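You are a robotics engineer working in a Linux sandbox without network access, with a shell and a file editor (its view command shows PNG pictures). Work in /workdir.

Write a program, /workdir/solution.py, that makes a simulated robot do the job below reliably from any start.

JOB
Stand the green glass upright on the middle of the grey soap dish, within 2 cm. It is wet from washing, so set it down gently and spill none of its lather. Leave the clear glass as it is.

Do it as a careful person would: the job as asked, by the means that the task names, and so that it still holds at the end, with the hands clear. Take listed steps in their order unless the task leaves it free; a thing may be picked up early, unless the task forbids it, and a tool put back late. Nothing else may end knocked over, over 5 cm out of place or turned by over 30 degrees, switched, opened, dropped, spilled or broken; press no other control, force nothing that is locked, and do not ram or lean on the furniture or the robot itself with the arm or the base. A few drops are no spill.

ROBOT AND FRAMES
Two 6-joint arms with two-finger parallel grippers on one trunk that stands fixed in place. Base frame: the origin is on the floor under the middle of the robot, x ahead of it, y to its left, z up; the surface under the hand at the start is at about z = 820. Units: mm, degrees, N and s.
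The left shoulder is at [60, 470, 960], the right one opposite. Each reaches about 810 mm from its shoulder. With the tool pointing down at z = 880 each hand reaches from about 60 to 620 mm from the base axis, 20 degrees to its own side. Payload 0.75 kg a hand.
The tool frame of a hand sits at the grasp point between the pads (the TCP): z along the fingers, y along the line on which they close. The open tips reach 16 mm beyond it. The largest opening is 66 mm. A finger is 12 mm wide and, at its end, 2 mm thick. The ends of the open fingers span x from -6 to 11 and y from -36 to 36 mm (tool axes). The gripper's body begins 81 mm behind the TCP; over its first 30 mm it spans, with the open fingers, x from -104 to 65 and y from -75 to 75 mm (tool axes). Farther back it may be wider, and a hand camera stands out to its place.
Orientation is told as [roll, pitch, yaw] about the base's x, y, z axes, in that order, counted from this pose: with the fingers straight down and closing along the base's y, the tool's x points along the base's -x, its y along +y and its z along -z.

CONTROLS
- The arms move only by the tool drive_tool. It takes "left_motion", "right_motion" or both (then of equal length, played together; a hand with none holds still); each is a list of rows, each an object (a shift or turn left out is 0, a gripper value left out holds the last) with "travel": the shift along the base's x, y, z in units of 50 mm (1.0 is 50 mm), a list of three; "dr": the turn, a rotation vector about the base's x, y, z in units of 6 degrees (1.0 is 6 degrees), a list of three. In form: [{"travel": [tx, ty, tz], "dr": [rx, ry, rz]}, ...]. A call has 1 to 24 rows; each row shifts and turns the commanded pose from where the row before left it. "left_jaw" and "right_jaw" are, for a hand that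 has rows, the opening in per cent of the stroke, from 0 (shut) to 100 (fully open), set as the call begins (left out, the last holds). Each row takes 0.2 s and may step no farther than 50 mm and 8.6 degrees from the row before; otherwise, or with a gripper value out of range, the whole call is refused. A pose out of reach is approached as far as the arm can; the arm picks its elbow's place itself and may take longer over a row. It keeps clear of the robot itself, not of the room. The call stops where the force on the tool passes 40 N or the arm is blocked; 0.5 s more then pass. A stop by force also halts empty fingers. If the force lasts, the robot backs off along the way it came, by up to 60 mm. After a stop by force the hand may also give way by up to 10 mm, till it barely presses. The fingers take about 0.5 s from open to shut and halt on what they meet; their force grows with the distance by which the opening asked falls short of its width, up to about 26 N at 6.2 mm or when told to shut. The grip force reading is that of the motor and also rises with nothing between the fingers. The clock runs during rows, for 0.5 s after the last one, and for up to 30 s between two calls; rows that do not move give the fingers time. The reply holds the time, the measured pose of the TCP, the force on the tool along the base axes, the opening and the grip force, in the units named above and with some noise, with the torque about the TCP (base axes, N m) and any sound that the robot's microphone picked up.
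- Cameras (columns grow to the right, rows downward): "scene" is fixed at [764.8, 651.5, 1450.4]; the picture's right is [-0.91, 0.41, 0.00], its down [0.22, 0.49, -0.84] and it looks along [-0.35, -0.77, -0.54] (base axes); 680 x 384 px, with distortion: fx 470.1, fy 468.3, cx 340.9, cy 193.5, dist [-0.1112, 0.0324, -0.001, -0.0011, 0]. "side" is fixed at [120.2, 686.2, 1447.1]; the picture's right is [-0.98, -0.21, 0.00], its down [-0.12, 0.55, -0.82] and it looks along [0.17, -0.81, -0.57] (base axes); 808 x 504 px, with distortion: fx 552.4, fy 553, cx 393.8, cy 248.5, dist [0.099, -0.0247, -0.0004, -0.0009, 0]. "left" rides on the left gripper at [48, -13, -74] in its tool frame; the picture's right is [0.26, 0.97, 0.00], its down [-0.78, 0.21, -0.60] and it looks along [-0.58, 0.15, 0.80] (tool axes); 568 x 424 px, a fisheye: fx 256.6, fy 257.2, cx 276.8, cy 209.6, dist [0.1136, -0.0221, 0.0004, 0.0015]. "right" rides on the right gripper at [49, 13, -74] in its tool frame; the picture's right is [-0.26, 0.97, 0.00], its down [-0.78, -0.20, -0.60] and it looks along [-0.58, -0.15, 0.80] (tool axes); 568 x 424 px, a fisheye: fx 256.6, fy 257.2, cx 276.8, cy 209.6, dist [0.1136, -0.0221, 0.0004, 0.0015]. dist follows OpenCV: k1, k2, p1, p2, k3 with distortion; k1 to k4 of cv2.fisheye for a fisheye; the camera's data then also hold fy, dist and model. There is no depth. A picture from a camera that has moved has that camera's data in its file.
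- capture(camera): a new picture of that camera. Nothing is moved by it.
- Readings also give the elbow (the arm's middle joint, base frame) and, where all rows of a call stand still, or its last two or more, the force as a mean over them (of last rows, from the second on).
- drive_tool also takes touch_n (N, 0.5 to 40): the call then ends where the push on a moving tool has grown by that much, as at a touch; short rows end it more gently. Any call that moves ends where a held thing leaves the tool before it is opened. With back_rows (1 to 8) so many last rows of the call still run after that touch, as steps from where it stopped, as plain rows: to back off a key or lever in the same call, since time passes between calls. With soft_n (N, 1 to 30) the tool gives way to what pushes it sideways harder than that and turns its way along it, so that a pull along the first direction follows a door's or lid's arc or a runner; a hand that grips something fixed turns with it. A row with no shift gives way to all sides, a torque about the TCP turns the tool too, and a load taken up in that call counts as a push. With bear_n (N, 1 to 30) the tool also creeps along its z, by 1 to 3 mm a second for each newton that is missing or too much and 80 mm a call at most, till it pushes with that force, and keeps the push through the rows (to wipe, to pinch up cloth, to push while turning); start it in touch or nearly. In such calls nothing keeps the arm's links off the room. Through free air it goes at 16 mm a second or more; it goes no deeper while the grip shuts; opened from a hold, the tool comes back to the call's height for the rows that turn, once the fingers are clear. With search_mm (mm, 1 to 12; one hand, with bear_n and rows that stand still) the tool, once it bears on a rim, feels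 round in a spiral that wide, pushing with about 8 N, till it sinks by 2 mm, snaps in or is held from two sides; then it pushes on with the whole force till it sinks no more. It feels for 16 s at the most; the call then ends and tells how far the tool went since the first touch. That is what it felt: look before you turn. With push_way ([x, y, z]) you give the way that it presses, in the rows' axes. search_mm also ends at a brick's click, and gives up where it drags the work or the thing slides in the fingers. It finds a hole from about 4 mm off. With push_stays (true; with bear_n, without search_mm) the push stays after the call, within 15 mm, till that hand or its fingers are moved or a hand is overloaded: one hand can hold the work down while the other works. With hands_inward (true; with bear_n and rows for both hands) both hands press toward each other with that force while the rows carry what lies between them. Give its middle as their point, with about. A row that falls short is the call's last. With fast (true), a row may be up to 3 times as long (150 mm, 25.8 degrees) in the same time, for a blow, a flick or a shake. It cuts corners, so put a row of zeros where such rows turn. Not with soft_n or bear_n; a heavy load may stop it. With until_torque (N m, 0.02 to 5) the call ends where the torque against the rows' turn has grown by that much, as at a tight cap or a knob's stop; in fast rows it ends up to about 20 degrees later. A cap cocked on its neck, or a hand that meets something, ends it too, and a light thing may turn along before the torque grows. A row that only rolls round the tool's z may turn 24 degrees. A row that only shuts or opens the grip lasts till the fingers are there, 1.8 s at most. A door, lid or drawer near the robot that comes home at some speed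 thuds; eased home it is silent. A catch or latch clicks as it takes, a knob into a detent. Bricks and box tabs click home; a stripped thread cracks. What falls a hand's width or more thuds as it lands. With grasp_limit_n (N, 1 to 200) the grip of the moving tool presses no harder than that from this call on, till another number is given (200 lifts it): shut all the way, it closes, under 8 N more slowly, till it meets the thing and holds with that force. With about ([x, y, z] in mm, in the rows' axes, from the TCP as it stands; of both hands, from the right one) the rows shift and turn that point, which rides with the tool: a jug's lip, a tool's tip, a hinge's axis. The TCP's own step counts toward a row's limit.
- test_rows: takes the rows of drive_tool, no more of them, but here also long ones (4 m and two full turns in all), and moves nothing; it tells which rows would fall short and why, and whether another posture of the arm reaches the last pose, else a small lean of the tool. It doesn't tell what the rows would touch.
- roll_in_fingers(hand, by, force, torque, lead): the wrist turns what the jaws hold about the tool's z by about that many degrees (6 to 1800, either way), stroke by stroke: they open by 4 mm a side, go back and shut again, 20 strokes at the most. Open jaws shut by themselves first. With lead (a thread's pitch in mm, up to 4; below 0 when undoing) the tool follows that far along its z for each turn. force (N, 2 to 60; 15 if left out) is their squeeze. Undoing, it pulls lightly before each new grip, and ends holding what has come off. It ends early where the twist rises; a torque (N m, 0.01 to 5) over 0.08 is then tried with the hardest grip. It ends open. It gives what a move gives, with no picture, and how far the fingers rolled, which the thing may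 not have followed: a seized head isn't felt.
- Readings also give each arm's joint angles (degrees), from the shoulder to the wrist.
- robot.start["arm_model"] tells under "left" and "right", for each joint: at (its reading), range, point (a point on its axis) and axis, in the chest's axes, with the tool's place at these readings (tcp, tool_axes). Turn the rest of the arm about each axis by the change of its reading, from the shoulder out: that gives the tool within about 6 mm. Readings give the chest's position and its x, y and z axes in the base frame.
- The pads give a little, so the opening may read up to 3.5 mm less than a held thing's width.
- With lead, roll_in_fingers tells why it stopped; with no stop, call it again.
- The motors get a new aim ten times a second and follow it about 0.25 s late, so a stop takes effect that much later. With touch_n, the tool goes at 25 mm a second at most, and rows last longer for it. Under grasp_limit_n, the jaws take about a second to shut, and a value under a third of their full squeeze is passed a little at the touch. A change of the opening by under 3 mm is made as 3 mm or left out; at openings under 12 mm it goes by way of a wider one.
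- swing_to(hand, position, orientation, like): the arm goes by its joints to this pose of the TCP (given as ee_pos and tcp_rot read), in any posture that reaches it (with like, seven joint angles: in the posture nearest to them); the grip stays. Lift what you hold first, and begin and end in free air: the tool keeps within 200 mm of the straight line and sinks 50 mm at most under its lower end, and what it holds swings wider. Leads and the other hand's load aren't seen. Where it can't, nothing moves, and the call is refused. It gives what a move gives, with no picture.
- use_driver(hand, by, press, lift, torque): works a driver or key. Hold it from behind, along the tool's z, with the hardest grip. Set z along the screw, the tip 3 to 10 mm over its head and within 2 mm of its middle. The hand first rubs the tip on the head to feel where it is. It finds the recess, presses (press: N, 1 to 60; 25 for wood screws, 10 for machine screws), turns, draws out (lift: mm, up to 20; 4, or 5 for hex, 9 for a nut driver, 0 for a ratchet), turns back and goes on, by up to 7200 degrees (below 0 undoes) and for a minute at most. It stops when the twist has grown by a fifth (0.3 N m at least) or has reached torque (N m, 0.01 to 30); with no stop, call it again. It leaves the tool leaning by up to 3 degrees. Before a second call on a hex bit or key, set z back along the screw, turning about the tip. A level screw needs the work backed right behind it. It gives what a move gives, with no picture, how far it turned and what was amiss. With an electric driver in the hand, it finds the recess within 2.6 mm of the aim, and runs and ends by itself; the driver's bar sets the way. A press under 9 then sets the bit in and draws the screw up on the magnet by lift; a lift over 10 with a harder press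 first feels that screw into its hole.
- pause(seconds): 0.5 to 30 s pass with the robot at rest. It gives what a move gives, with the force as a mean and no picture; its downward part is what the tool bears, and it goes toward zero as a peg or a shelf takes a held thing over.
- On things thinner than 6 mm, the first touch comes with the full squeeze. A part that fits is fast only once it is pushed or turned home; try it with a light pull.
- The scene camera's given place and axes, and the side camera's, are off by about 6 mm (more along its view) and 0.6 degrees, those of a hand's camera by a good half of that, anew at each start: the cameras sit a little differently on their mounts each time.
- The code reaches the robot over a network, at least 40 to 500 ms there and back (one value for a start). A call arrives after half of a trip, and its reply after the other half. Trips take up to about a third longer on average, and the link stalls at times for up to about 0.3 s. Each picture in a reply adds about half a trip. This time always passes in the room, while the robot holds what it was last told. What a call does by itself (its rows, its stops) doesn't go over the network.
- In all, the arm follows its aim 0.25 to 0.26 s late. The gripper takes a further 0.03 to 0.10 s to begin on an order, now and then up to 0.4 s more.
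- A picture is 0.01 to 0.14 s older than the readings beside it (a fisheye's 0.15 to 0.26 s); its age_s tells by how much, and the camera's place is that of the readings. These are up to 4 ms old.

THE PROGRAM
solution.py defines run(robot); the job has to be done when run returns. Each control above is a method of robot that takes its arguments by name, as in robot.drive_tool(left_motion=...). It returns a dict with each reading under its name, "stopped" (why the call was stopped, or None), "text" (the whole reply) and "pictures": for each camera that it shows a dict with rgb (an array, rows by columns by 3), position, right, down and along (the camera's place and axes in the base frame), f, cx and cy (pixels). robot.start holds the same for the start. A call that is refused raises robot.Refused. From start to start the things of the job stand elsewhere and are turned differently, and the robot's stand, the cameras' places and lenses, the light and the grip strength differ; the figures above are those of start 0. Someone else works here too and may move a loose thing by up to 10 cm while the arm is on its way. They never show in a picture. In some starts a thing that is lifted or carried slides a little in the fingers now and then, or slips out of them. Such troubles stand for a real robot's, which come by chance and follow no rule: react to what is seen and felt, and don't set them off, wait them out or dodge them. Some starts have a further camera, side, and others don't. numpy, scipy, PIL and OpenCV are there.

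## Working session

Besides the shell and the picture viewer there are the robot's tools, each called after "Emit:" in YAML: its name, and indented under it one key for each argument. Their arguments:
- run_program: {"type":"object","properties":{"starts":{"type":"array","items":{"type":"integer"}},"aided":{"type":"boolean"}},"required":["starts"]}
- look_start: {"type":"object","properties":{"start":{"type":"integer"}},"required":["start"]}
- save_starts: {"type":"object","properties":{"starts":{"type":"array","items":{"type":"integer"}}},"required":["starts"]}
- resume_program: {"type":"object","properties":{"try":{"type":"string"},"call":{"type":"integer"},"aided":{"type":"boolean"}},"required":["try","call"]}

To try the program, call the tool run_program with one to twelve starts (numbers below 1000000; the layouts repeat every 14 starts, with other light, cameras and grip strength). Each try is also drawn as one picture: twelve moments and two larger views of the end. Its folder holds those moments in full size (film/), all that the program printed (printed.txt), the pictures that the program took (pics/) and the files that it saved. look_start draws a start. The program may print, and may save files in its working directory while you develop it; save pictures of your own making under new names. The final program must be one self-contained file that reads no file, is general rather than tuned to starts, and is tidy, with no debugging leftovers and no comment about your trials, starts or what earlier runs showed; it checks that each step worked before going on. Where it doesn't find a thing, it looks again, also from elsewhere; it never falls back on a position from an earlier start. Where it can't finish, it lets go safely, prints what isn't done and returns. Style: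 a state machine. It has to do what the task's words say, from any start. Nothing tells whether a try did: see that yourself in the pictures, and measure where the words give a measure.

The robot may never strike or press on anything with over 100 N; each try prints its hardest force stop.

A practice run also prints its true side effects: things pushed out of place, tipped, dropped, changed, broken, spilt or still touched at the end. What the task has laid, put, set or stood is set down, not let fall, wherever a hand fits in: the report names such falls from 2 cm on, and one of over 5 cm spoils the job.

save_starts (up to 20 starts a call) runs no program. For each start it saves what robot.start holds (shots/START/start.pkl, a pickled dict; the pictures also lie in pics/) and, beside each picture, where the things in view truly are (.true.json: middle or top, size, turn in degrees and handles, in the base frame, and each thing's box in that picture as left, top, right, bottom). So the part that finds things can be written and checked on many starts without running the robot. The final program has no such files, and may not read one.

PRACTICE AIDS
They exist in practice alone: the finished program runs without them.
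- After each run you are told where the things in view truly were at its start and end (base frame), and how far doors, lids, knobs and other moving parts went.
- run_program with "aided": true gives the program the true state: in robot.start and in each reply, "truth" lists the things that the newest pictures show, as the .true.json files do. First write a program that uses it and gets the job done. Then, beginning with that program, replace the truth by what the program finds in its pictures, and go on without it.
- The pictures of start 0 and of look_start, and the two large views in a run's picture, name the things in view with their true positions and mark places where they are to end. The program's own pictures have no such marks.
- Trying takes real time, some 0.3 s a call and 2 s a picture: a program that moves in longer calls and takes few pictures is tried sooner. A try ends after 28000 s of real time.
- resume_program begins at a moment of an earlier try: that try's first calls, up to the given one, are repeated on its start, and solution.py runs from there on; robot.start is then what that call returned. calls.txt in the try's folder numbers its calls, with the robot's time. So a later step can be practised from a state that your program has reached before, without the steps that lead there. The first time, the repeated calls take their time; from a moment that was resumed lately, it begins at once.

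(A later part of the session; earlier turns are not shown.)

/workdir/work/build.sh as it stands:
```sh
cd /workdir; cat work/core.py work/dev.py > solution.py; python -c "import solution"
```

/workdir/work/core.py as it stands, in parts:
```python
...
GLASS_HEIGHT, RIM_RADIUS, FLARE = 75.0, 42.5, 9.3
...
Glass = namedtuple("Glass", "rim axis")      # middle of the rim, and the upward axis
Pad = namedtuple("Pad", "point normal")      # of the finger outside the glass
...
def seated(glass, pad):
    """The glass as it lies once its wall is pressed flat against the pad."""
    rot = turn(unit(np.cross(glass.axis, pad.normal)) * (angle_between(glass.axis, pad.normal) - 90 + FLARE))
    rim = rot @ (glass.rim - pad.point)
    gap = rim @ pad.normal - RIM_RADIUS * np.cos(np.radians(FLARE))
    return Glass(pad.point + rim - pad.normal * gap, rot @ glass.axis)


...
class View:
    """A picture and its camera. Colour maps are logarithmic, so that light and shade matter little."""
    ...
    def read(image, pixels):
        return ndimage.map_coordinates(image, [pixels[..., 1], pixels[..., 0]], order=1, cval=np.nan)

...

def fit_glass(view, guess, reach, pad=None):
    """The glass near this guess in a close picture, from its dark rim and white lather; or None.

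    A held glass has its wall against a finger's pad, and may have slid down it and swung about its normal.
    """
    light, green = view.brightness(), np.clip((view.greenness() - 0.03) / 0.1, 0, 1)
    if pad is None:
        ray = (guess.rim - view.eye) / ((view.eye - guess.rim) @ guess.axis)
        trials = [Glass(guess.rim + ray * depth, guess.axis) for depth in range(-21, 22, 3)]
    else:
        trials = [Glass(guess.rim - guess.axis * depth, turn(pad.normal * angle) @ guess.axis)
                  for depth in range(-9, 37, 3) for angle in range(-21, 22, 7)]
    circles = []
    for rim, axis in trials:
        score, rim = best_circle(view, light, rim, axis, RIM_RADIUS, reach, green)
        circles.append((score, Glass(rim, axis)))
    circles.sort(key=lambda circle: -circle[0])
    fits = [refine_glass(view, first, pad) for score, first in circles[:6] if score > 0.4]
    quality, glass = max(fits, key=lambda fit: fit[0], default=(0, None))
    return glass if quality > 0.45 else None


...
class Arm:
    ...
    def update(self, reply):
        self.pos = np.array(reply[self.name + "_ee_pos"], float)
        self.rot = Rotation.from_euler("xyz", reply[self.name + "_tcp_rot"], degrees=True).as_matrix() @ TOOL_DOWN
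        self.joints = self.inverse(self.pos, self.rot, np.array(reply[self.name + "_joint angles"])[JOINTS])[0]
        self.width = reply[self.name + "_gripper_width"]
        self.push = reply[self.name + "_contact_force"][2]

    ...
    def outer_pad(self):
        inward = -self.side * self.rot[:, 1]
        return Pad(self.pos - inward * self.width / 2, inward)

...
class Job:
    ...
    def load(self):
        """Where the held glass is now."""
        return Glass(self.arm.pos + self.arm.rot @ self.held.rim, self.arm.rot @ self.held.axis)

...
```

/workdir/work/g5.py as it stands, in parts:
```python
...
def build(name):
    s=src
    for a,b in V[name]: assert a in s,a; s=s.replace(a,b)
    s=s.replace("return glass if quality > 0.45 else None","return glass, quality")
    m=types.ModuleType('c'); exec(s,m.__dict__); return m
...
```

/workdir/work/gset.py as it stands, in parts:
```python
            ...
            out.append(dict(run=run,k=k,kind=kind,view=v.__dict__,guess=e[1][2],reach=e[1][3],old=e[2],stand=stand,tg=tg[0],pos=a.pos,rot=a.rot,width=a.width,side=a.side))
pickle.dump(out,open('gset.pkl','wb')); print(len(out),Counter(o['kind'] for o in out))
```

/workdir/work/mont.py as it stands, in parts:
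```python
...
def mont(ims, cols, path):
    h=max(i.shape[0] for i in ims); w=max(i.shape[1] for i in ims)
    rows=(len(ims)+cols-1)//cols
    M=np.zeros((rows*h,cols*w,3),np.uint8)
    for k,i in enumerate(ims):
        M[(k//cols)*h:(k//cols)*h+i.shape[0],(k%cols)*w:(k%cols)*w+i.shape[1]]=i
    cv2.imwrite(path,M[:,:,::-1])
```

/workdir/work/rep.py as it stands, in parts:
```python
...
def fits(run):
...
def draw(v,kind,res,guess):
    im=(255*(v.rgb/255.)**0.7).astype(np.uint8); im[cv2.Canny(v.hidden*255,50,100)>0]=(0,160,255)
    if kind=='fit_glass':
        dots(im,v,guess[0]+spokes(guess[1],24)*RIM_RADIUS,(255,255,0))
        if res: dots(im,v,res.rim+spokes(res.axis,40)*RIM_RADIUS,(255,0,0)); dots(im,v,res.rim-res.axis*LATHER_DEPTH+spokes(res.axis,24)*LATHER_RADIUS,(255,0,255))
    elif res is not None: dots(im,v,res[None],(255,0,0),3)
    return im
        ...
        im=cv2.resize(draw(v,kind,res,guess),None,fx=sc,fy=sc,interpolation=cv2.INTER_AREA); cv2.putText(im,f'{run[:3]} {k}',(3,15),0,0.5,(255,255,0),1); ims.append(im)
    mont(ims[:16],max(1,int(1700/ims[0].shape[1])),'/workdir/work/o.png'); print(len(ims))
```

```bash
cd /workdir/work && cat > g6.py <<'EOF'
import sys; from rep import *
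run=sys.argv[1]; ks=sys.argv[2].split(','); ims=[]
rg=core.refine_glass; L=[]
def g0(view,first,pad):
    r=rg(view,first,pad); L.append((r,first)); return r
core.refine_glass=g0
for k,kind,v,guess,reach,old,tr,arm in fits(run):
    if kind!='fit_glass': continue
    tg=[t for t in tr if t['name']=='glass' and t['size'][2]==75]
    if arm.width>15:
        if old is not None and tg: off=old[0]-37.5*old[1]-tg[0]['centre']
        continue
    if str(k) not in ks: continue
    L.clear(); pad=arm.outer_pad(); core.fit_glass(v,Glass(*guess),reach,pad)
    print(k)
    for (q,g),f in L:
        lean=np.degrees(np.arcsin(g.axis@pad.normal)); gap=(g.rim-pad.point)@pad.normal-RIM_RADIUS*np.cos(np.radians(lean))
        print('   q %.2f lean %.1f gap %.1f err'%(q,lean,gap),g.rim-37.5*g.axis-tg[0]['centre']-off,'axis',np.degrees(g.axis[:2]))
    g=max(L,key=lambda x:x[0][0])[0][1]
    im=draw(v,kind,g,guess); cv2.putText(im,f'{k}',(3,15),0,0.5,(255,255,0),1); ims.append(im)
mont(ims,3,'/workdir/work/o.png')
EOF
python g6.py 034_start73 14,39,62,84,162,186
```

```text
14
   q 0.41 lean 12.3 gap -0.7 err [-1.5 -0.   0.2] axis [-4.9 -0.6]
   q 0.41 lean 12.0 gap -0.7 err [-1.1  0.  -0.1] axis [-5.2 -0.7]
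   q 0.43 lean 12.1 gap -0.7 err [-1.3 -0.  -0. ] axis [-5.1 -0.7]
   q 0.43 lean 12.1 gap -0.7 err [-1.3  0.   0. ] axis [-5.1 -0.7]
   q 0.41 lean 11.7 gap -0.6 err [-0.7  0.  -0.4] axis [-5.5 -0.6]
   q 0.41 lean 12.2 gap -0.8 err [-1.5  0.1  0.2] axis [-5.  -0.8]
39
   q 0.42 lean 9.4 gap -1.0 err [ 1.2 -1.9 -2.5] axis [-5.3  2.7]
   q 0.42 lean 9.2 gap -0.9 err [ 1.4 -1.8 -2.6] axis [-5.4  2.5]
   q 0.40 lean 9.3 gap -0.9 err [ 1.3 -1.6 -2.6] axis [-5.3  2.4]
   q 0.37 lean 9.7 gap -1.0 err [ 0.7 -1.2 -2.3] axis [-4.8  2. ]
   q 0.39 lean 9.7 gap -0.9 err [ 0.9 -1.3 -2.4] axis [-4.9  2.2]
   q 0.40 lean 9.4 gap -0.9 err [ 1.2 -1.7 -2.5] axis [-5.2  2.4]
62
   q 0.39 lean 8.5 gap -0.9 err [ 2.4 -1.3 -2.9] axis [-6.4  2.3]
   q 0.40 lean 8.5 gap -0.9 err [ 2.4 -1.2 -2.9] axis [-6.3  2.1]
   q 0.42 lean 8.2 gap -0.9 err [ 2.6 -1.3 -3. ] axis [-6.6  2.1]
   q 0.40 lean 8.5 gap -0.9 err [ 2.4 -1.2 -2.8] axis [-6.3  2.2]
   q 0.42 lean 8.3 gap -0.9 err [ 2.5 -1.2 -3. ] axis [-6.5  2.1]
   q 0.37 lean 11.2 gap -0.9 err [-0.6  0.4 -0.8] axis [-3.3  0.1]
84
   q 0.42 lean 7.9 gap -0.6 err [ 2.4 -1.1 -3.6] axis [-6.2  2.3]
   q 0.37 lean 7.9 gap -0.8 err [ 2.2 -1.2 -3.4] axis [-6.2  2.3]
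   q 0.39 lean 7.8 gap -0.6 err [ 2.4 -1.1 -3.6] axis [-6.3  2.1]
   q 0.41 lean 7.9 gap -0.6 err [ 2.4 -1.1 -3.6] axis [-6.2  2.1]
   q 0.41 lean 7.8 gap -0.6 err [ 2.4 -1.1 -3.6] axis [-6.3  2.2]
   q 0.24 lean 10.8 gap -0.7 err [ 0.1 -6.2 -1.3] axis [ -1.  -11.6]
162
   q 0.38 lean 10.6 gap -1.2 err [0.2 1.7 2.4] axis [-2.8 -2.2]
   q 0.39 lean 10.3 gap -1.5 err [-0.7  1.1  2.1] axis [-5.  -3.4]
   q 0.38 lean 10.5 gap -1.3 err [0.2 1.7 2.3] axis [-2.9 -2.2]
   q 0.35 lean 10.3 gap -1.4 err [-0.3  1.4  2.2] axis [-4.2 -2.9]
   q 0.38 lean 10.4 gap -1.3 err [-0.9  0.9  2.1] axis [-5.1 -3.7]
   q 0.37 lean 10.5 gap -1.2 err [-0.9  0.8  2.1] axis [-5.  -3.7]
186
   q 0.73 lean 9.6 gap -0.8 err [2.6 1.2 0. ] axis [-5.3 -1.5]
   q 0.71 lean 10.1 gap -0.7 err [2.8 2.  0.9] axis [-5.8 -2.5]
   q 0.74 lean 9.9 gap -0.8 err [2.5 1.5 0.3] axis [-5.3 -1.8]
   q 0.78 lean 7.7 gap -0.4 err [ 3.7 -0.7 -2. ] axis [-6.3  0.1]
   q 0.79 lean 7.5 gap -0.4 err [ 3.8 -0.8 -2.1] axis [-6.3  0.4]
   q 0.80 lean 8.4 gap -0.6 err [ 3.4  0.1 -1.2] axis [-6.1 -0.6]
```

View /workdir/work/o.png

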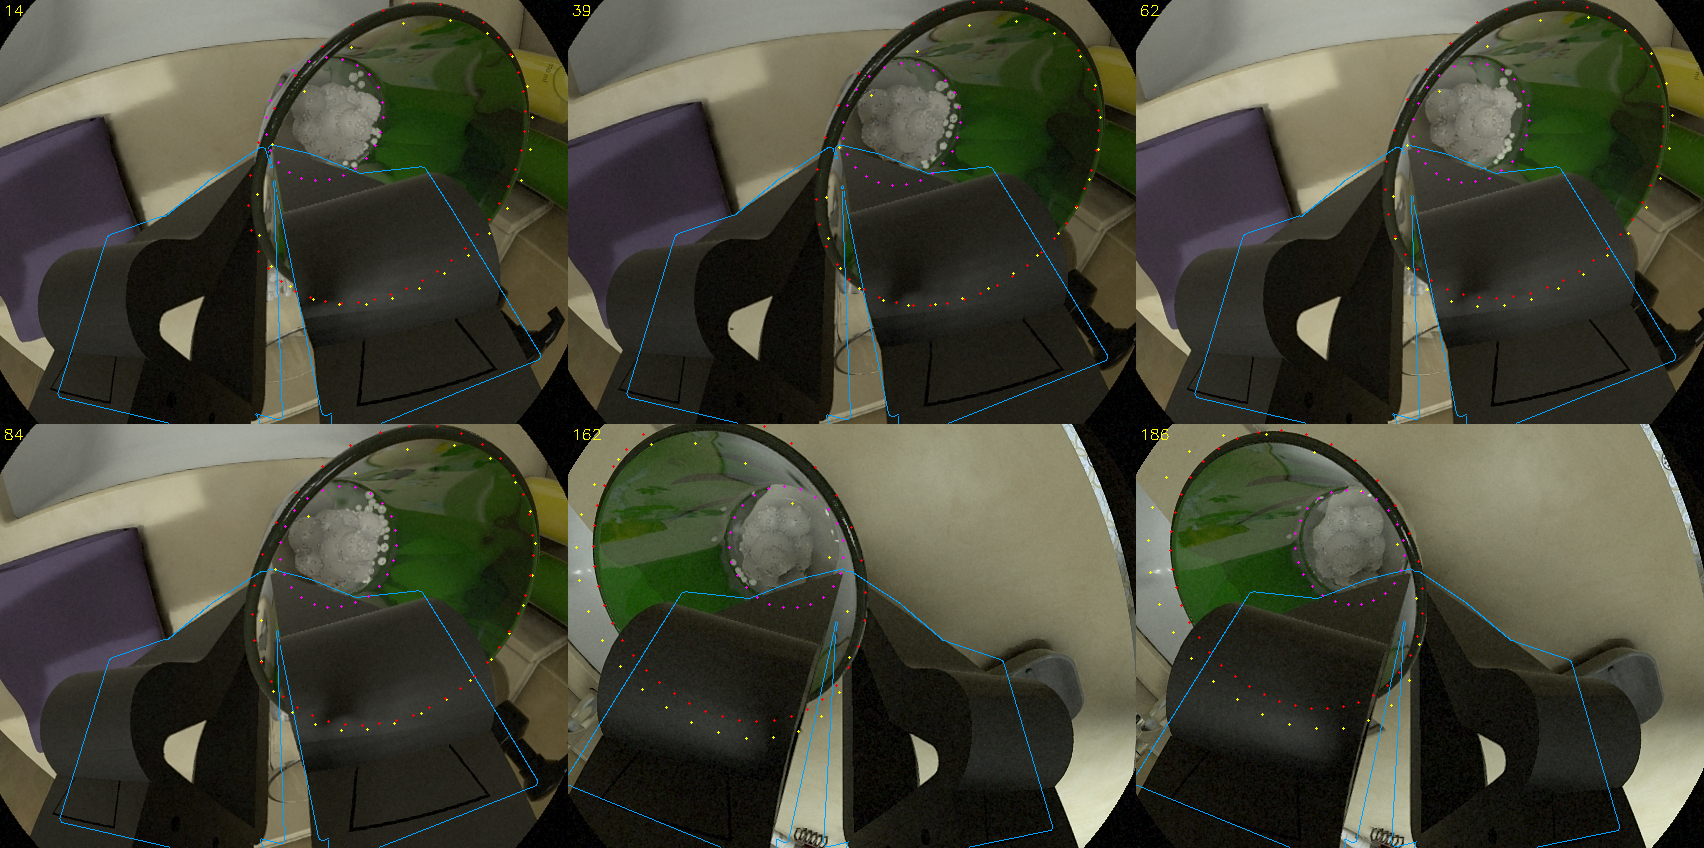

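```bash
cd /workdir/work && python gset.py && cat > g7.py <<'EOF'
import sys,types,pickle,numpy as np,multiprocessing as mp
s=open('core.py').read().replace("return glass if quality > 0.45 else None","return glass, quality")
M=types.ModuleType('c'); exec(s,M.__dict__)
G=pickle.load(open('gset.pkl','rb'))
def one(i):
    o=G[i]; v=M.View.__new__(M.View); v.__dict__.update(o['view']); v.rgb=v.rgb.astype(np.float32)
    n=-o['side']*o['rot'][:,1]; pad=M.Pad(o['pos']-n*o['width']/2,n); g=M.Glass(*o['guess'])
    g,q=M.fit_glass(v,M.seated(g,pad) if o['kind']=='lift' else g,12,pad)
    if g is None: return 99,0,0
    e=g.rim-37.5*g.axis-o['tg']['centre']-o['stand'][0]
    return np.linalg.norm(e),q,e[2]
I=[i for i,o in enumerate(G) if o['kind']!='stand']
R=np.array(mp.get_context('fork').Pool(2).map(one,I)); pickle.dump((I,R),open('g7.pkl','wb'))
print(len(I))
for j in np.argsort(R[:,1]):
    if R[j,1]<0.52: print(G[I[j]]['run'],G[I[j]]['k'],G[I[j]]['kind'],'q %.2f err %.1f z %.1f'%(R[j,1],R[j,0],R[j,2]))
EOF
time python g7.py
```

```text
1118 Counter({'stand': 741, 'later': 192, 'lift': 185})
377
032_start76 55 lift q 0.30 err 1.6 z -0.1
029_start73 19 lift q 0.34 err 3.6 z -1.9
032_start76 58 later q 0.37 err 1.5 z 0.8
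034_start73 162 lift q 0.39 err 2.5 z 2.1
016_start13 14 lift q 0.40 err 14.8 z 11.1
018_start6 54 later q 0.40 err 12.2 z 6.4
034_start73 84 lift q 0.42 err 4.4 z -3.6
034_start73 65 later q 0.42 err 1.7 z 0.9
034_start73 39 lift q 0.42 err 3.4 z -2.6
034_start73 62 lift q 0.42 err 4.2 z -3.0
034_start73 14 lift q 0.43 err 1.3 z 0.0
034_start73 165 later q 0.43 err 2.5 z 1.6
020_start17 20 later q 0.43 err 9.0 z 5.8
032_start73 14 lift q 0.43 err 2.1 z -0.1
034_start73 42 later q 0.44 err 1.4 z 1.0
033_start76 87 lift q 0.44 err 1.9 z -0.3
033_start76 61 lift q 0.44 err 2.1 z 1.3
024_start31 17 lift q 0.45 err 4.0 z 2.1
034_start73 87 later q 0.45 err 3.8 z -3.1
033_start76 115 lift q 0.45 err 2.8 z -0.4
033_start73 42 lift q 0.45 err 3.0 z -2.1
020_start27 42 later q 0.46 err 3.8 z 0.8
032_start76 83 lift q 0.46 err 1.2 z 0.4
026_start12 20 lift q 0.46 err 4.2 z -3.1
021_start23 71 lift q 0.47 err 3.0 z 2.3
024_start31 20 later q 0.48 err 5.0 z 3.0
020_start12 86 lift q 0.48 err 5.3 z 4.2
026_start3 59 later q 0.48 err 3.5 z 1.8
032_start65 46 lift q 0.49 err 2.9 z -2.5
033_start67 43 lift q 0.49 err 1.9 z -0.7
032_start73 104 later q 0.49 err 3.0 z 1.5
026_start3 26 lift q 0.49 err 1.2 z -0.0
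033_start76 29 later q 0.49 err 13.5 z -10.1
033_start76 24 lift q 0.49 err 26.1 z -19.9
024_start30 47 later q 0.49 err 8.7 z 6.4
020_start17 17 lift q 0.50 err 3.0 z -2.9
033_start73 15 lift q 0.50 err 10.4 z -6.7
032_start73 43 lift q 0.50 err 2.4 z -0.8
033_start76 90 later q 0.50 err 2.0 z 1.2
021_start26 14 lift q 0.51 err 4.8 z -3.7
029_start74 15 lift q 0.51 err 0.7 z -0.3
032_start67 45 lift q 0.51 err 2.2 z -1.5
026_start8 24 lift q 0.51 err 2.2 z 0.5
034_start90 80 lift q 0.52 err 1.5 z -0.2
020_start12 14 lift q 0.52 err 2.7 z -2.2
032_start76 21 lift q 0.52 err 10.1 z -7.6
032_start73 70 lift q 0.52 err 2.1 z -2.0
real	3m9.608s
user	6m6.563s
sys	0m6.729s
```

```bash
cd /workdir && python - <<'EOF'
p='work/core.py'
s=open(p).read()
old="    return glass if quality > 0.45 else None\n"
new="    return glass if quality > (0.45 if pad is None else 0.33) else None\n"
assert s.count(old)==1
open(p,'w').write(s.replace(old,new))
EOF
cp work/core.py work/core_v5.py; cp work/core.py solution.py; python - <<'EOF'
import ast,re
s=open('/workdir/solution.py').read(); t=ast.parse(s)
names=set()
for n in ast.walk(t):
    if isinstance(n,(ast.FunctionDef,ast.ClassDef)): names.add(n.name)
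    if isinstance(n,ast.Name) and isinstance(n.ctx,ast.Store): names.add(n.id)
    if isinstance(n,ast.Attribute) and isinstance(n.ctx,ast.Store): names.add(n.attr)
    if isinstance(n,ast.arg): names.add(n.arg)
print('used once:',[n for n in names if len(re.findall(r'\b'+n+r'\b',s))<2])
print('longest line',max(map(len,s.splitlines())), 'truth' in s, 'open(' in s)
EOF
```

```text
used once: ['straddle', 'survey', 'finish', 'search', 'give_up', 'lift', 'plan', 'verify', 'approach', 'recover', 'hover']
longest line 120 False False
```

Emit:
run_program:
  starts: [96,97,98,99,100,101,102,103,104,105,106,107]

```text
start 96: the program ran to its end; ended at 84 s after 56 calls; force stops 0; side effects: none; picture: runs/035_start96/film.png
truly, at the start (base frame, mm): glass middle [667.0, -365.0, 857.0], turned -92.0 degrees; soap dish middle [297.0, 150.0, 832.0], turned -27.0 degrees; microfibre cloth middle [534.0, -427.0, 827.0], its own corners [[467.0, -348.0, 821.0], [465.0, -361.0, 823.0], [461.0, -359.0, 827.0], [472.0, -351.0, 831.0]], 27% lying open; white lid middle [585.0, 445.0, 1030.0], turned -60.0 degrees
truly, at the end (base frame, mm): glass middle [297.0, 153.0, 867.0], turned -46.0 degrees; soap dish middle [297.0, 150.0, 832.0], turned -27.0 degrees; white lid middle [585.0, 445.0, 1030.0], turned -60.0 degrees; water bottle middle [585.0, 445.0, 926.0], turned -60.0 degrees; microfibre cloth middle [534.0, -427.0, 827.0], its own corners [[467.0, -348.0, 821.0], [465.0, -361.0, 823.0], [461.0, -359.0, 827.0], [472.0, -351.0, 831.0]], 27% lying open; dish soap pump middle [673.0, 499.0, 991.0], slid to -0.0 (shut 0.0, open 15.0); top right drawer middle [431.0, 420.0, 664.0], slid to 0.0 (shut 0.0, open 380.0); notice card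 middle [477.0, -620.0, 820.0], turned -90.0 degrees
truly, parts that move: dish soap pump slides from 0 (shut) to 15 (open) mm: -0 at the start, -0 to -0 on the way, -0 at the end; top right drawer slides from 0 (shut) to 380 (open) mm: 0 at the start, 0 to 0 on the way, 0 at the end; foam soap pump slides from 0 (shut) to 15 (open) mm: -0 at the start, -0 to -0 on the way, -0 at the end; socket lid turns from 0 (shut) to 100 (open) degrees: -0 at the start, -0 to -0 on the way, -0 at the end; tap lever turns from 0 (shut) to 25 (open) degrees: -0 at the start, -0 to -0 on the way, -0 at the end; temperature lever turns from -45 (shut) to 45 (open) degrees: -3 at the start, -3 to -3 on the way, -3 at the end; drain stopper turns from 0 (shut) to 90 (open) degrees: 90 at the start, 90 to 90 on the way, 90 at the end
The green glass stands on the soap dish, 2 mm from its middle.

start 97: the program ran to its end; ended at 112 s after 73 calls; force stops 0; side effects: none; picture: runs/035_start97/film.png
truly, at the start (base frame, mm): glass middle [761.0, -395.0, 857.0], turned -89.0 degrees; soap dish middle [367.0, 212.0, 832.0], turned 107.0 degrees; microfibre cloth middle [534.0, -427.0, 827.0], its own corners [[467.0, -348.0, 821.0], [465.0, -361.0, 823.0], [461.0, -359.0, 827.0], [472.0, -351.0, 831.0]], 27% lying open
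truly, at the end (base frame, mm): glass middle [364.0, 209.0, 867.0], turned -31.0 degrees; soap dish middle [367.0, 212.0, 832.0], turned 107.0 degrees; white lid middle [585.0, 445.0, 1030.0], turned -60.0 degrees; water bottle middle [585.0, 445.0, 926.0], turned -60.0 degrees; microfibre cloth middle [534.0, -427.0, 827.0], its own corners [[467.0, -348.0, 821.0], [465.0, -361.0, 823.0], [461.0, -359.0, 827.0], [472.0, -351.0, 831.0]], 27% lying open; dish soap pump middle [673.0, 499.0, 991.0], slid to -0.0 (shut 0.0, open 15.0); top right drawer middle [431.0, 420.0, 664.0], slid to 0.0 (shut 0.0, open 380.0); notice card middle [477.0, -620.0, 820.0], turned -90.0 degrees
truly, parts that move: dish soap pump slides from 0 (shut) to 15 (open) mm: -0 at the start, -0 to -0 on the way, -0 at the end; top right drawer slides from 0 (shut) to 380 (open) mm: 0 at the start, 0 to 0 on the way, 0 at the end; tap lever turns from 0 (shut) to 25 (open) degrees: -0 at the start, -0 to -0 on the way, -0 at the end; temperature lever turns from -45 (shut) to 45 (open) degrees: -3 at the start, -3 to -3 on the way, -3 at the end; drain stopper turns from 0 (shut) to 90 (open) degrees: 90 at the start, 90 to 90 on the way, 90 at the end; foam soap pump slides from 0 (shut) to 15 (open) mm: -0 at the start, -0 to -0 on the way, -0 at the end; socket lid turns from 0 (shut) to 100 (open) degrees: -0 at the start, -0 to -0 on the way, -0 at the end
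The green glass stands on the soap dish, 3 mm from its middle.

start 98: the program ran to its end; ended at 82 s after 54 calls; force stops 0; side effects: none; picture: runs/035_start98/film.png
truly, at the start (base frame, mm): glass middle [694.0, -426.0, 857.0], turned -161.0 degrees; soap dish middle [301.0, 194.0, 832.0], turned -100.0 degrees; microfibre cloth middle [534.0, -477.0, 827.0], its own corners [[467.0, -398.0, 821.0], [465.0, -411.0, 823.0], [461.0, -409.0, 827.0], [472.0, -401.0, 831.0]], 27% lying open; white lid middle [585.0, 395.0, 1030.0], turned -60.0 degrees; water bottle middle [585.0, 395.0, 926.0], turned -60.0 degrees; notice card middle [477.0, -670.0, 820.0], turned -90.0 degrees; glass middle [685.0, -558.0, 862.0], turned -90.0 degrees
truly, at the end (base frame, mm): glass middle [300.0, 191.0, 867.0], turned -113.0 degrees; soap dish middle [301.0, 194.0, 832.0], turned -100.0 degrees; white lid middle [585.0, 395.0, 1030.0], turned -60.0 degrees; water bottle middle [585.0, 395.0, 926.0], turned -60.0 degrees; microfibre cloth middle [534.0, -477.0, 827.0], its own corners [[467.0, -398.0, 821.0], [465.0, -411.0, 823.0], [461.0, -409.0, 827.0], [472.0, -401.0, 831.0]], 27% lying open; dish soap pump middle [673.0, 449.0, 991.0], slid to -0.0 (shut 0.0, open 15.0); top right drawer middle [431.0, 370.0, 664.0], slid to 0.0 (shut 0.0, open 380.0); paper bag middle [572.0, 597.0, 881.0]; dish soap bottle middle [675.0, 455.0, 889.0], turned -70.0 degrees
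truly, parts that move: dish soap pump slides from 0 (shut) to 15 (open) mm: -0 at the start, -0 to -0 on the way, -0 at the end; foam soap pump slides from 0 (shut) to 15 (open) mm: -0 at the start, -0 to -0 on the way, -0 at the end; socket lid turns from 0 (shut) to 100 (open) degrees: -0 at the start, -0 to -0 on the way, -0 at the end; tap lever turns from 0 (shut) to 25 (open) degrees: -0 at the start, -0 to -0 on the way, -0 at the end; temperature lever turns from -45 (shut) to 45 (open) degrees: -3 at the start, -3 to -3 on the way, -3 at the end; drain stopper turns from 0 (shut) to 90 (open) degrees: 90 at the start, 90 to 90 on the way, 90 at the end; top right drawer slides from 0 (shut) to 380 (open) mm: 0 at the start, 0 to 0 on the way, 0 at the end
The green glass stands on the soap dish, 3 mm from its middle.

start 99: the program ran to its end; ended at 85 s after 55 calls; force stops 0; side effects: none; picture: runs/035_start99/film.png
truly, at the start (base frame, mm): glass middle [686.0, -400.0, 857.0], turned 21.0 degrees; soap dish middle [320.0, 156.0, 832.0], turned 82.0 degrees; microfibre cloth middle [534.0, -427.0, 827.0], its own corners [[467.0, -348.0, 821.0], [465.0, -361.0, 823.0], [461.0, -359.0, 827.0], [472.0, -351.0, 831.0]], 27% lying open; notice card middle [477.0, -620.0, 820.0], turned -90.0 degrees; glass middle [685.0, -512.0, 862.0], turned -90.0 degrees; white lid middle [585.0, 445.0, 1030.0], turned -60.0 degrees
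truly, at the end (base frame, mm): glass middle [318.0, 155.0, 867.0], turned 72.0 degrees; soap dish middle [320.0, 156.0, 832.0], turned 83.0 degrees; white lid middle [585.0, 445.0, 1030.0], turned -60.0 degrees; water bottle middle [585.0, 445.0, 926.0], turned -60.0 degrees; microfibre cloth middle [534.0, -427.0, 827.0], its own corners [[467.0, -348.0, 821.0], [465.0, -361.0, 823.0], [461.0, -359.0, 827.0], [472.0, -351.0, 831.0]], 27% lying open; dish soap pump middle [673.0, 499.0, 991.0], slid to -0.0 (shut 0.0, open 15.0); top right drawer middle [431.0, 420.0, 664.0], slid to 0.0 (shut 0.0, open 380.0); notice card middle [477.0, -620.0, 820.0], turned -90.0 degrees
truly, parts that move: dish soap pump slides from 0 (shut) to 15 (open) mm: -0 at the start, -0 to -0 on the way, -0 at the end; foam soap pump slides from 0 (shut) to 15 (open) mm: -0 at the start, -0 to -0 on the way, -0 at the end; socket lid turns from 0 (shut) to 100 (open) degrees: -0 at the start, -0 to -0 on the way, -0 at the end; tap lever turns from 0 (shut) to 25 (open) degrees: -0 at the start, -0 to -0 on the way, -0 at the end; temperature lever turns from -45 (shut) to 45 (open) degrees: -3 at the start, -3 to -3 on the way, -3 at the end; drain stopper turns from 0 (shut) to 90 (open) degrees: 90 at the start, 90 to 90 on the way, 90 at the end; top right drawer slides from 0 (shut) to 380 (open) mm: 0 at the start, 0 to 0 on the way, 0 at the end
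The green glass stands on the soap dish, 2 mm from its middle.

start 100: the program ran to its end; ended at 104 s after 58 calls; force stops 0; side effects: none; picture: runs/035_start100/film.png
truly, at the start (base frame, mm): glass middle [704.0, -426.0, 857.0], turned -179.0 degrees; soap dish middle [402.0, 137.0, 832.0], turned 97.0 degrees; microfibre cloth middle [534.0, -427.0, 827.0], its own corners [[467.0, -348.0, 821.0], [465.0, -361.0, 823.0], [461.0, -359.0, 827.0], [472.0, -351.0, 831.0]], 27% lying open; drain stopper middle [628.0, -98.0, 669.0], turned to 90.0 degrees (shut 0.0, open 90.0)
truly, at the end (base frame, mm): glass middle [406.0, 138.0, 867.0], turned -95.0 degrees; soap dish middle [402.0, 137.0, 832.0], turned 97.0 degrees; white lid middle [585.0, 445.0, 1030.0], turned -60.0 degrees; water bottle middle [585.0, 445.0, 926.0], turned -60.0 degrees; microfibre cloth middle [534.0, -427.0, 827.0], its own corners [[467.0, -348.0, 821.0], [465.0, -361.0, 823.0], [461.0, -359.0, 827.0], [472.0, -351.0, 831.0]], 27% lying open; dish soap pump middle [673.0, 499.0, 991.0], slid to -0.0 (shut 0.0, open 15.0); notice card middle [477.0, -620.0, 820.0], turned -90.0 degrees; top right drawer middle [431.0, 420.0, 664.0], slid to 0.0 (shut 0.0, open 380.0)
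truly, parts that move: drain stopper turns from 0 (shut) to 90 (open) degrees: 90 at the start, 90 to 90 on the way, 90 at the end; dish soap pump slides from 0 (shut) to 15 (open) mm: -0 at the start, -0 to -0 on the way, -0 at the end; top right drawer slides from 0 (shut) to 380 (open) mm: 0 at the start, 0 to 0 on the way, 0 at the end; foam soap pump slides from 0 (shut) to 15 (open) mm: -0 at the start, -0 to -0 on the way, -0 at the end; socket lid turns from 0 (shut) to 100 (open) degrees: -0 at the start, -0 to -0 on the way, -0 at the end; tap lever turns from 0 (shut) to 25 (open) degrees: -0 at the start, -0 to -0 on the way, -0 at the end; temperature lever turns from -45 (shut) to 45 (open) degrees: -3 at the start, -3 to -3 on the way, -3 at the end
The green glass stands on the soap dish, 5 mm from its middle.

start 101: the program ran to its end; ended at 95 s after 57 calls; force stops 0; side effects: none; picture: runs/035_start101/film.png
truly, at the start (base frame, mm): glass middle [710.0, -373.0, 857.0], turned 57.0 degrees; soap dish middle [340.0, 200.0, 832.0], turned 180.0 degrees; microfibre cloth middle [534.0, -427.0, 827.0], its own corners [[467.0, -348.0, 821.0], [465.0, -361.0, 823.0], [461.0, -359.0, 827.0], [472.0, -351.0, 831.0]], 27% lying open
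truly, at the end (base frame, mm): glass middle [337.0, 198.0, 867.0], turned 98.0 degrees; soap dish middle [340.0, 200.0, 832.0], turned 180.0 degrees; white lid middle [585.0, 445.0, 1030.0], turned -60.0 degrees; water bottle middle [585.0, 445.0, 926.0], turned -60.0 degrees; microfibre cloth middle [534.0, -427.0, 827.0], its own corners [[467.0, -348.0, 821.0], [465.0, -361.0, 823.0], [461.0, -359.0, 827.0], [472.0, -351.0, 831.0]], 27% lying open; dish soap pump middle [673.0, 499.0, 991.0], slid to -0.0 (shut 0.0, open 15.0); top right drawer middle [431.0, 420.0, 664.0], slid to 0.0 (shut 0.0, open 380.0); notice card middle [477.0, -620.0, 820.0], turned -90.0 degrees
truly, parts that move: dish soap pump slides from 0 (shut) to 15 (open) mm: -0 at the start, -0 to -0 on the way, -0 at the end; top right drawer slides from 0 (shut) to 380 (open) mm: 0 at the start, 0 to 0 on the way, 0 at the end; tap lever turns from 0 (shut) to 25 (open) degrees: -0 at the start, -0 to -0 on the way, -0 at the end; drain stopper turns from 0 (shut) to 90 (open) degrees: 90 at the start, 90 to 90 on the way, 90 at the end; temperature lever turns from -45 (shut) to 45 (open) degrees: -3 at the start, -3 to -3 on the way, -3 at the end; foam soap pump slides from 0 (shut) to 15 (open) mm: -0 at the start, -0 to -0 on the way, -0 at the end; socket lid turns from 0 (shut) to 100 (open) degrees: -0 at the start, -0 to -0 on the way, -0 at the end
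The green glass stands on the soap dish, 2 mm from its middle.

start 102: the program ran to its end; ended at 110 s after 55 calls; force stops 0; side effects: none; picture: runs/035_start102/film.png
truly, at the start (base frame, mm): glass middle [682.0, -403.0, 857.0], turned 62.0 degrees; soap dish middle [322.0, 171.0, 832.0], turned 70.0 degrees; microfibre cloth middle [534.0, -427.0, 827.0], its own corners [[467.0, -348.0, 821.0], [465.0, -361.0, 823.0], [461.0, -359.0, 827.0], [472.0, -351.0, 831.0]], 27% lying open; white lid middle [585.0, 445.0, 1030.0], turned -60.0 degrees
truly, at the end (base frame, mm): glass middle [321.0, 170.0, 867.0], turned 115.0 degrees; soap dish middle [322.0, 171.0, 832.0], turned 70.0 degrees; white lid middle [585.0, 445.0, 1030.0], turned -60.0 degrees; water bottle middle [585.0, 445.0, 926.0], turned -60.0 degrees; microfibre cloth middle [534.0, -427.0, 827.0], its own corners [[467.0, -348.0, 821.0], [465.0, -361.0, 823.0], [461.0, -359.0, 827.0], [472.0, -351.0, 831.0]], 27% lying open; dish soap pump middle [673.0, 499.0, 991.0], slid to -0.0 (shut 0.0, open 15.0); top right drawer middle [431.0, 420.0, 664.0], slid to 0.0 (shut 0.0, open 380.0); notice card middle [477.0, -620.0, 820.0], turned -90.0 degrees
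truly, parts that move: dish soap pump slides from 0 (shut) to 15 (open) mm: -0 at the start, -0 to -0 on the way, -0 at the end; top right drawer slides from 0 (shut) to 380 (open) mm: 0 at the start, 0 to 0 on the way, 0 at the end; foam soap pump slides from 0 (shut) to 15 (open) mm: -0 at the start, -0 to -0 on the way, -0 at the end; socket lid turns from 0 (shut) to 100 (open) degrees: -0 at the start, -0 to -0 on the way, -0 at the end; tap lever turns from 0 (shut) to 25 (open) degrees: -0 at the start, -0 to -0 on the way, -0 at the end; temperature lever turns from -45 (shut) to 45 (open) degrees: -3 at the start, -3 to -3 on the way, -3 at the end; drain stopper turns from 0 (shut) to 90 (open) degrees: 90 at the start, 90 to 90 on the way, 90 at the end
The green glass stands on the soap dish, 3 mm from its middle.

start 103: the program ran to its end; ended at 102 s after 55 calls; force stops 0; side effects: none; picture: runs/035_start103/film.png
truly, at the start (base frame, mm): glass middle [671.0, -386.0, 857.0], turned 28.0 degrees; soap dish middle [324.0, 156.0, 832.0], turned 178.0 degrees; microfibre cloth middle [534.0, -427.0, 827.0], its own corners [[467.0, -348.0, 821.0], [465.0, -361.0, 823.0], [461.0, -359.0, 827.0], [472.0, -351.0, 831.0]], 27% lying open
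truly, at the end (base frame, mm): glass middle [323.0, 154.0, 867.0], turned 62.0 degrees; soap dish middle [324.0, 156.0, 832.0], turned 178.0 degrees; white lid middle [585.0, 445.0, 1030.0], turned -60.0 degrees; water bottle middle [585.0, 445.0, 926.0], turned -60.0 degrees; microfibre cloth middle [534.0, -427.0, 827.0], its own corners [[467.0, -348.0, 821.0], [465.0, -361.0, 823.0], [461.0, -359.0, 827.0], [472.0, -351.0, 831.0]], 27% lying open; dish soap pump middle [673.0, 499.0, 991.0], slid to -0.0 (shut 0.0, open 15.0); top right drawer middle [431.0, 420.0, 664.0], slid to 0.0 (shut 0.0, open 380.0); notice card middle [477.0, -620.0, 820.0], turned -90.0 degrees
truly, parts that move: dish soap pump slides from 0 (shut) to 15 (open) mm: -0 at the start, -0 to -0 on the way, -0 at the end; top right drawer slides from 0 (shut) to 380 (open) mm: 0 at the start, 0 to 0 on the way, 0 at the end; foam soap pump slides from 0 (shut) to 15 (open) mm: -0 at the start, -0 to -0 on the way, -0 at the end; socket lid turns from 0 (shut) to 100 (open) degrees: -0 at the start, -0 to -0 on the way, -0 at the end; tap lever turns from 0 (shut) to 25 (open) degrees: -0 at the start, -0 to -0 on the way, -0 at the end; temperature lever turns from -45 (shut) to 45 (open) degrees: -3 at the start, -3 to -3 on the way, -3 at the end; drain stopper turns from 0 (shut) to 90 (open) degrees: 90 at the start, 90 to 90 on the way, 90 at the end
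The green glass stands on the soap dish, 2 mm from its middle.

start 104: the program ran to its end; ended at 128 s after 89 calls; force stops 3, the hardest at 40 N; side effects: none; picture: runs/035_start104/film.png
truly, at the start (base frame, mm): glass middle [786.0, -393.0, 857.0], turned -138.0 degrees; soap dish middle [422.0, 159.0, 832.0], turned -126.0 degrees; white lid middle [585.0, 445.0, 1030.0], turned -60.0 degrees; water bottle middle [585.0, 445.0, 926.0], turned -60.0 degrees; microfibre cloth middle [534.0, -427.0, 827.0], its own corners [[467.0, -348.0, 821.0], [465.0, -361.0, 823.0], [461.0, -359.0, 827.0], [472.0, -351.0, 831.0]], 27% lying open
truly, at the end (base frame, mm): glass middle [421.0, 165.0, 867.0], turned -71.0 degrees; soap dish middle [422.0, 159.0, 832.0], turned -126.0 degrees; white lid middle [585.0, 445.0, 1030.0], turned -60.0 degrees; water bottle middle [585.0, 445.0, 926.0], turned -60.0 degrees; microfibre cloth middle [534.0, -427.0, 827.0], its own corners [[467.0, -348.0, 821.0], [465.0, -361.0, 823.0], [461.0, -359.0, 827.0], [472.0, -351.0, 831.0]], 27% lying open; dish soap pump middle [673.0, 499.0, 991.0], slid to -0.0 (shut 0.0, open 15.0); notice card middle [477.0, -620.0, 820.0], turned -90.0 degrees
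truly, parts that move: dish soap pump slides from 0 (shut) to 15 (open) mm: -0 at the start, -0 to -0 on the way, -0 at the end; top right drawer slides from 0 (shut) to 380 (open) mm: 0 at the start, 0 to 0 on the way, 0 at the end; tap lever turns from 0 (shut) to 25 (open) degrees: -0 at the start, -0 to -0 on the way, -0 at the end; temperature lever turns from -45 (shut) to 45 (open) degrees: -3 at the start, -3 to -3 on the way, -3 at the end; drain stopper turns from 0 (shut) to 90 (open) degrees: 90 at the start, 90 to 90 on the way, 90 at the end; foam soap pump slides from 0 (shut) to 15 (open) mm: -0 at the start, -0 to -0 on the way, -0 at the end; socket lid turns from 0 (shut) to 100 (open) degrees: -0 at the start, -0 to -0 on the way, -0 at the end
The green glass stands on the soap dish, 6 mm from its middle.

start 105: the program ran to its end; ended at 143 s after 76 calls; force stops 0; side effects: none; picture: runs/035_start105/film.png
truly, at the start (base frame, mm): glass middle [734.0, -397.0, 857.0], turned -80.0 degrees; soap dish middle [423.0, 261.0, 832.0], turned -18.0 degrees
truly, at the end (base frame, mm): glass middle [428.0, 262.0, 867.0], turned -11.0 degrees; soap dish middle [423.0, 261.0, 832.0], turned -18.0 degrees; white lid middle [635.0, 445.0, 1030.0], turned -60.0 degrees; water bottle middle [635.0, 445.0, 926.0], turned -60.0 degrees; microfibre cloth middle [584.0, -427.0, 827.0], its own corners [[517.0, -348.0, 821.0], [515.0, -361.0, 823.0], [511.0, -359.0, 827.0], [522.0, -351.0, 831.0]], 27% lying open; top right drawer middle [481.0, 420.0, 664.0], slid to 0.0 (shut 0.0, open 380.0)
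truly, parts that move: drain stopper turns from 0 (shut) to 90 (open) degrees: 90 at the start, 90 to 90 on the way, 90 at the end; tap lever turns from 0 (shut) to 25 (open) degrees: -0 at the start, -0 to -0 on the way, -0 at the end; temperature lever turns from -45 (shut) to 45 (open) degrees: -3 at the start, -3 to -3 on the way, -3 at the end; foam soap pump slides from 0 (shut) to 15 (open) mm: -0 at the start, -0 to -0 on the way, -0 at the end; socket lid turns from 0 (shut) to 100 (open) degrees: -0 at the start, -0 to -0 on the way, -0 at the end; dish soap pump slides from 0 (shut) to 15 (open) mm: -0 at the start, -0 to -0 on the way, -0 at the end; top right drawer slides from 0 (shut) to 380 (open) mm: 0 at the start, 0 to 0 on the way, 0 at the end
The green glass stands on the soap dish, 6 mm from its middle.

start 106: the program ran to its end; ended at 98 s after 56 calls; force stops 0; side effects: none; picture: runs/035_start106/film.png
truly, at the start (base frame, mm): glass middle [673.0, -403.0, 857.0], turned 102.0 degrees; soap dish middle [327.0, 234.0, 832.0], turned 24.0 degrees; microfibre cloth middle [534.0, -427.0, 827.0], its own corners [[467.0, -348.0, 821.0], [465.0, -361.0, 823.0], [461.0, -359.0, 827.0], [472.0, -351.0, 831.0]], 27% lying open
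truly, at the end (base frame, mm): glass middle [327.0, 233.0, 867.0], turned 175.0 degrees; soap dish middle [327.0, 234.0, 832.0], turned 24.0 degrees; white lid middle [585.0, 445.0, 1030.0], turned -60.0 degrees; water bottle middle [585.0, 445.0, 926.0], turned -60.0 degrees; microfibre cloth middle [534.0, -427.0, 827.0], its own corners [[467.0, -348.0, 821.0], [465.0, -361.0, 823.0], [461.0, -359.0, 827.0], [472.0, -351.0, 831.0]], 27% lying open; dish soap pump middle [673.0, 499.0, 991.0], slid to -0.0 (shut 0.0, open 15.0); top right drawer middle [431.0, 420.0, 664.0], slid to 0.0 (shut 0.0, open 380.0); notice card middle [477.0, -620.0, 820.0], turned -90.0 degrees
truly, parts that move: dish soap pump slides from 0 (shut) to 15 (open) mm: -0 at the start, -0 to -0 on the way, -0 at the end; top right drawer slides from 0 (shut) to 380 (open) mm: 0 at the start, 0 to 0 on the way, 0 at the end; foam soap pump slides from 0 (shut) to 15 (open) mm: -0 at the start, -0 to -0 on the way, -0 at the end; socket lid turns from 0 (shut) to 100 (open) degrees: -0 at the start, -0 to -0 on the way, -0 at the end; tap lever turns from 0 (shut) to 25 (open) degrees: -0 at the start, -0 to -0 on the way, -0 at the end; temperature lever turns from -45 (shut) to 45 (open) degrees: -3 at the start, -3 to -3 on the way, -3 at the end; drain stopper turns from 0 (shut) to 90 (open) degrees: 90 at the start, 90 to 90 on the way, 90 at the end
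The green glass stands on the soap dish, 2 mm from its middle.

start 107: the program ran to its end; ended at 132 s after 78 calls; force stops 0; side effects: none; picture: runs/035_start107/film.png
truly, at the start (base frame, mm): glass middle [761.0, -399.0, 857.0], turned 164.0 degrees; soap dish middle [424.0, 213.0, 832.0], turned 16.0 degrees
truly, at the end (base frame, mm): glass middle [430.0, 216.0, 867.0], turned -120.0 degrees; soap dish middle [424.0, 213.0, 832.0], turned 16.0 degrees; white lid middle [635.0, 445.0, 1030.0], turned -60.0 degrees; water bottle middle [635.0, 445.0, 926.0], turned -60.0 degrees; microfibre cloth middle [584.0, -427.0, 827.0], its own corners [[517.0, -348.0, 821.0], [515.0, -361.0, 823.0], [511.0, -359.0, 827.0], [522.0, -351.0, 831.0]], 27% lying open
truly, parts that move: drain stopper turns from 0 (shut) to 90 (open) degrees: 90 at the start, 90 to 90 on the way, 90 at the end; tap lever turns from 0 (shut) to 25 (open) degrees: -0 at the start, -0 to -0 on the way, -0 at the end; temperature lever turns from -45 (shut) to 45 (open) degrees: -3 at the start, -3 to -3 on the way, -3 at the end; foam soap pump slides from 0 (shut) to 15 (open) mm: -0 at the start, -0 to -0 on the way, -0 at the end; socket lid turns from 0 (shut) to 100 (open) degrees: -0 at the start, -0 to -0 on the way, -0 at the end; dish soap pump slides from 0 (shut) to 15 (open) mm: -0 at the start, -0 to -0 on the way, -0 at the end
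The green glass stands on the soap dish, 7 mm from its middle.
```

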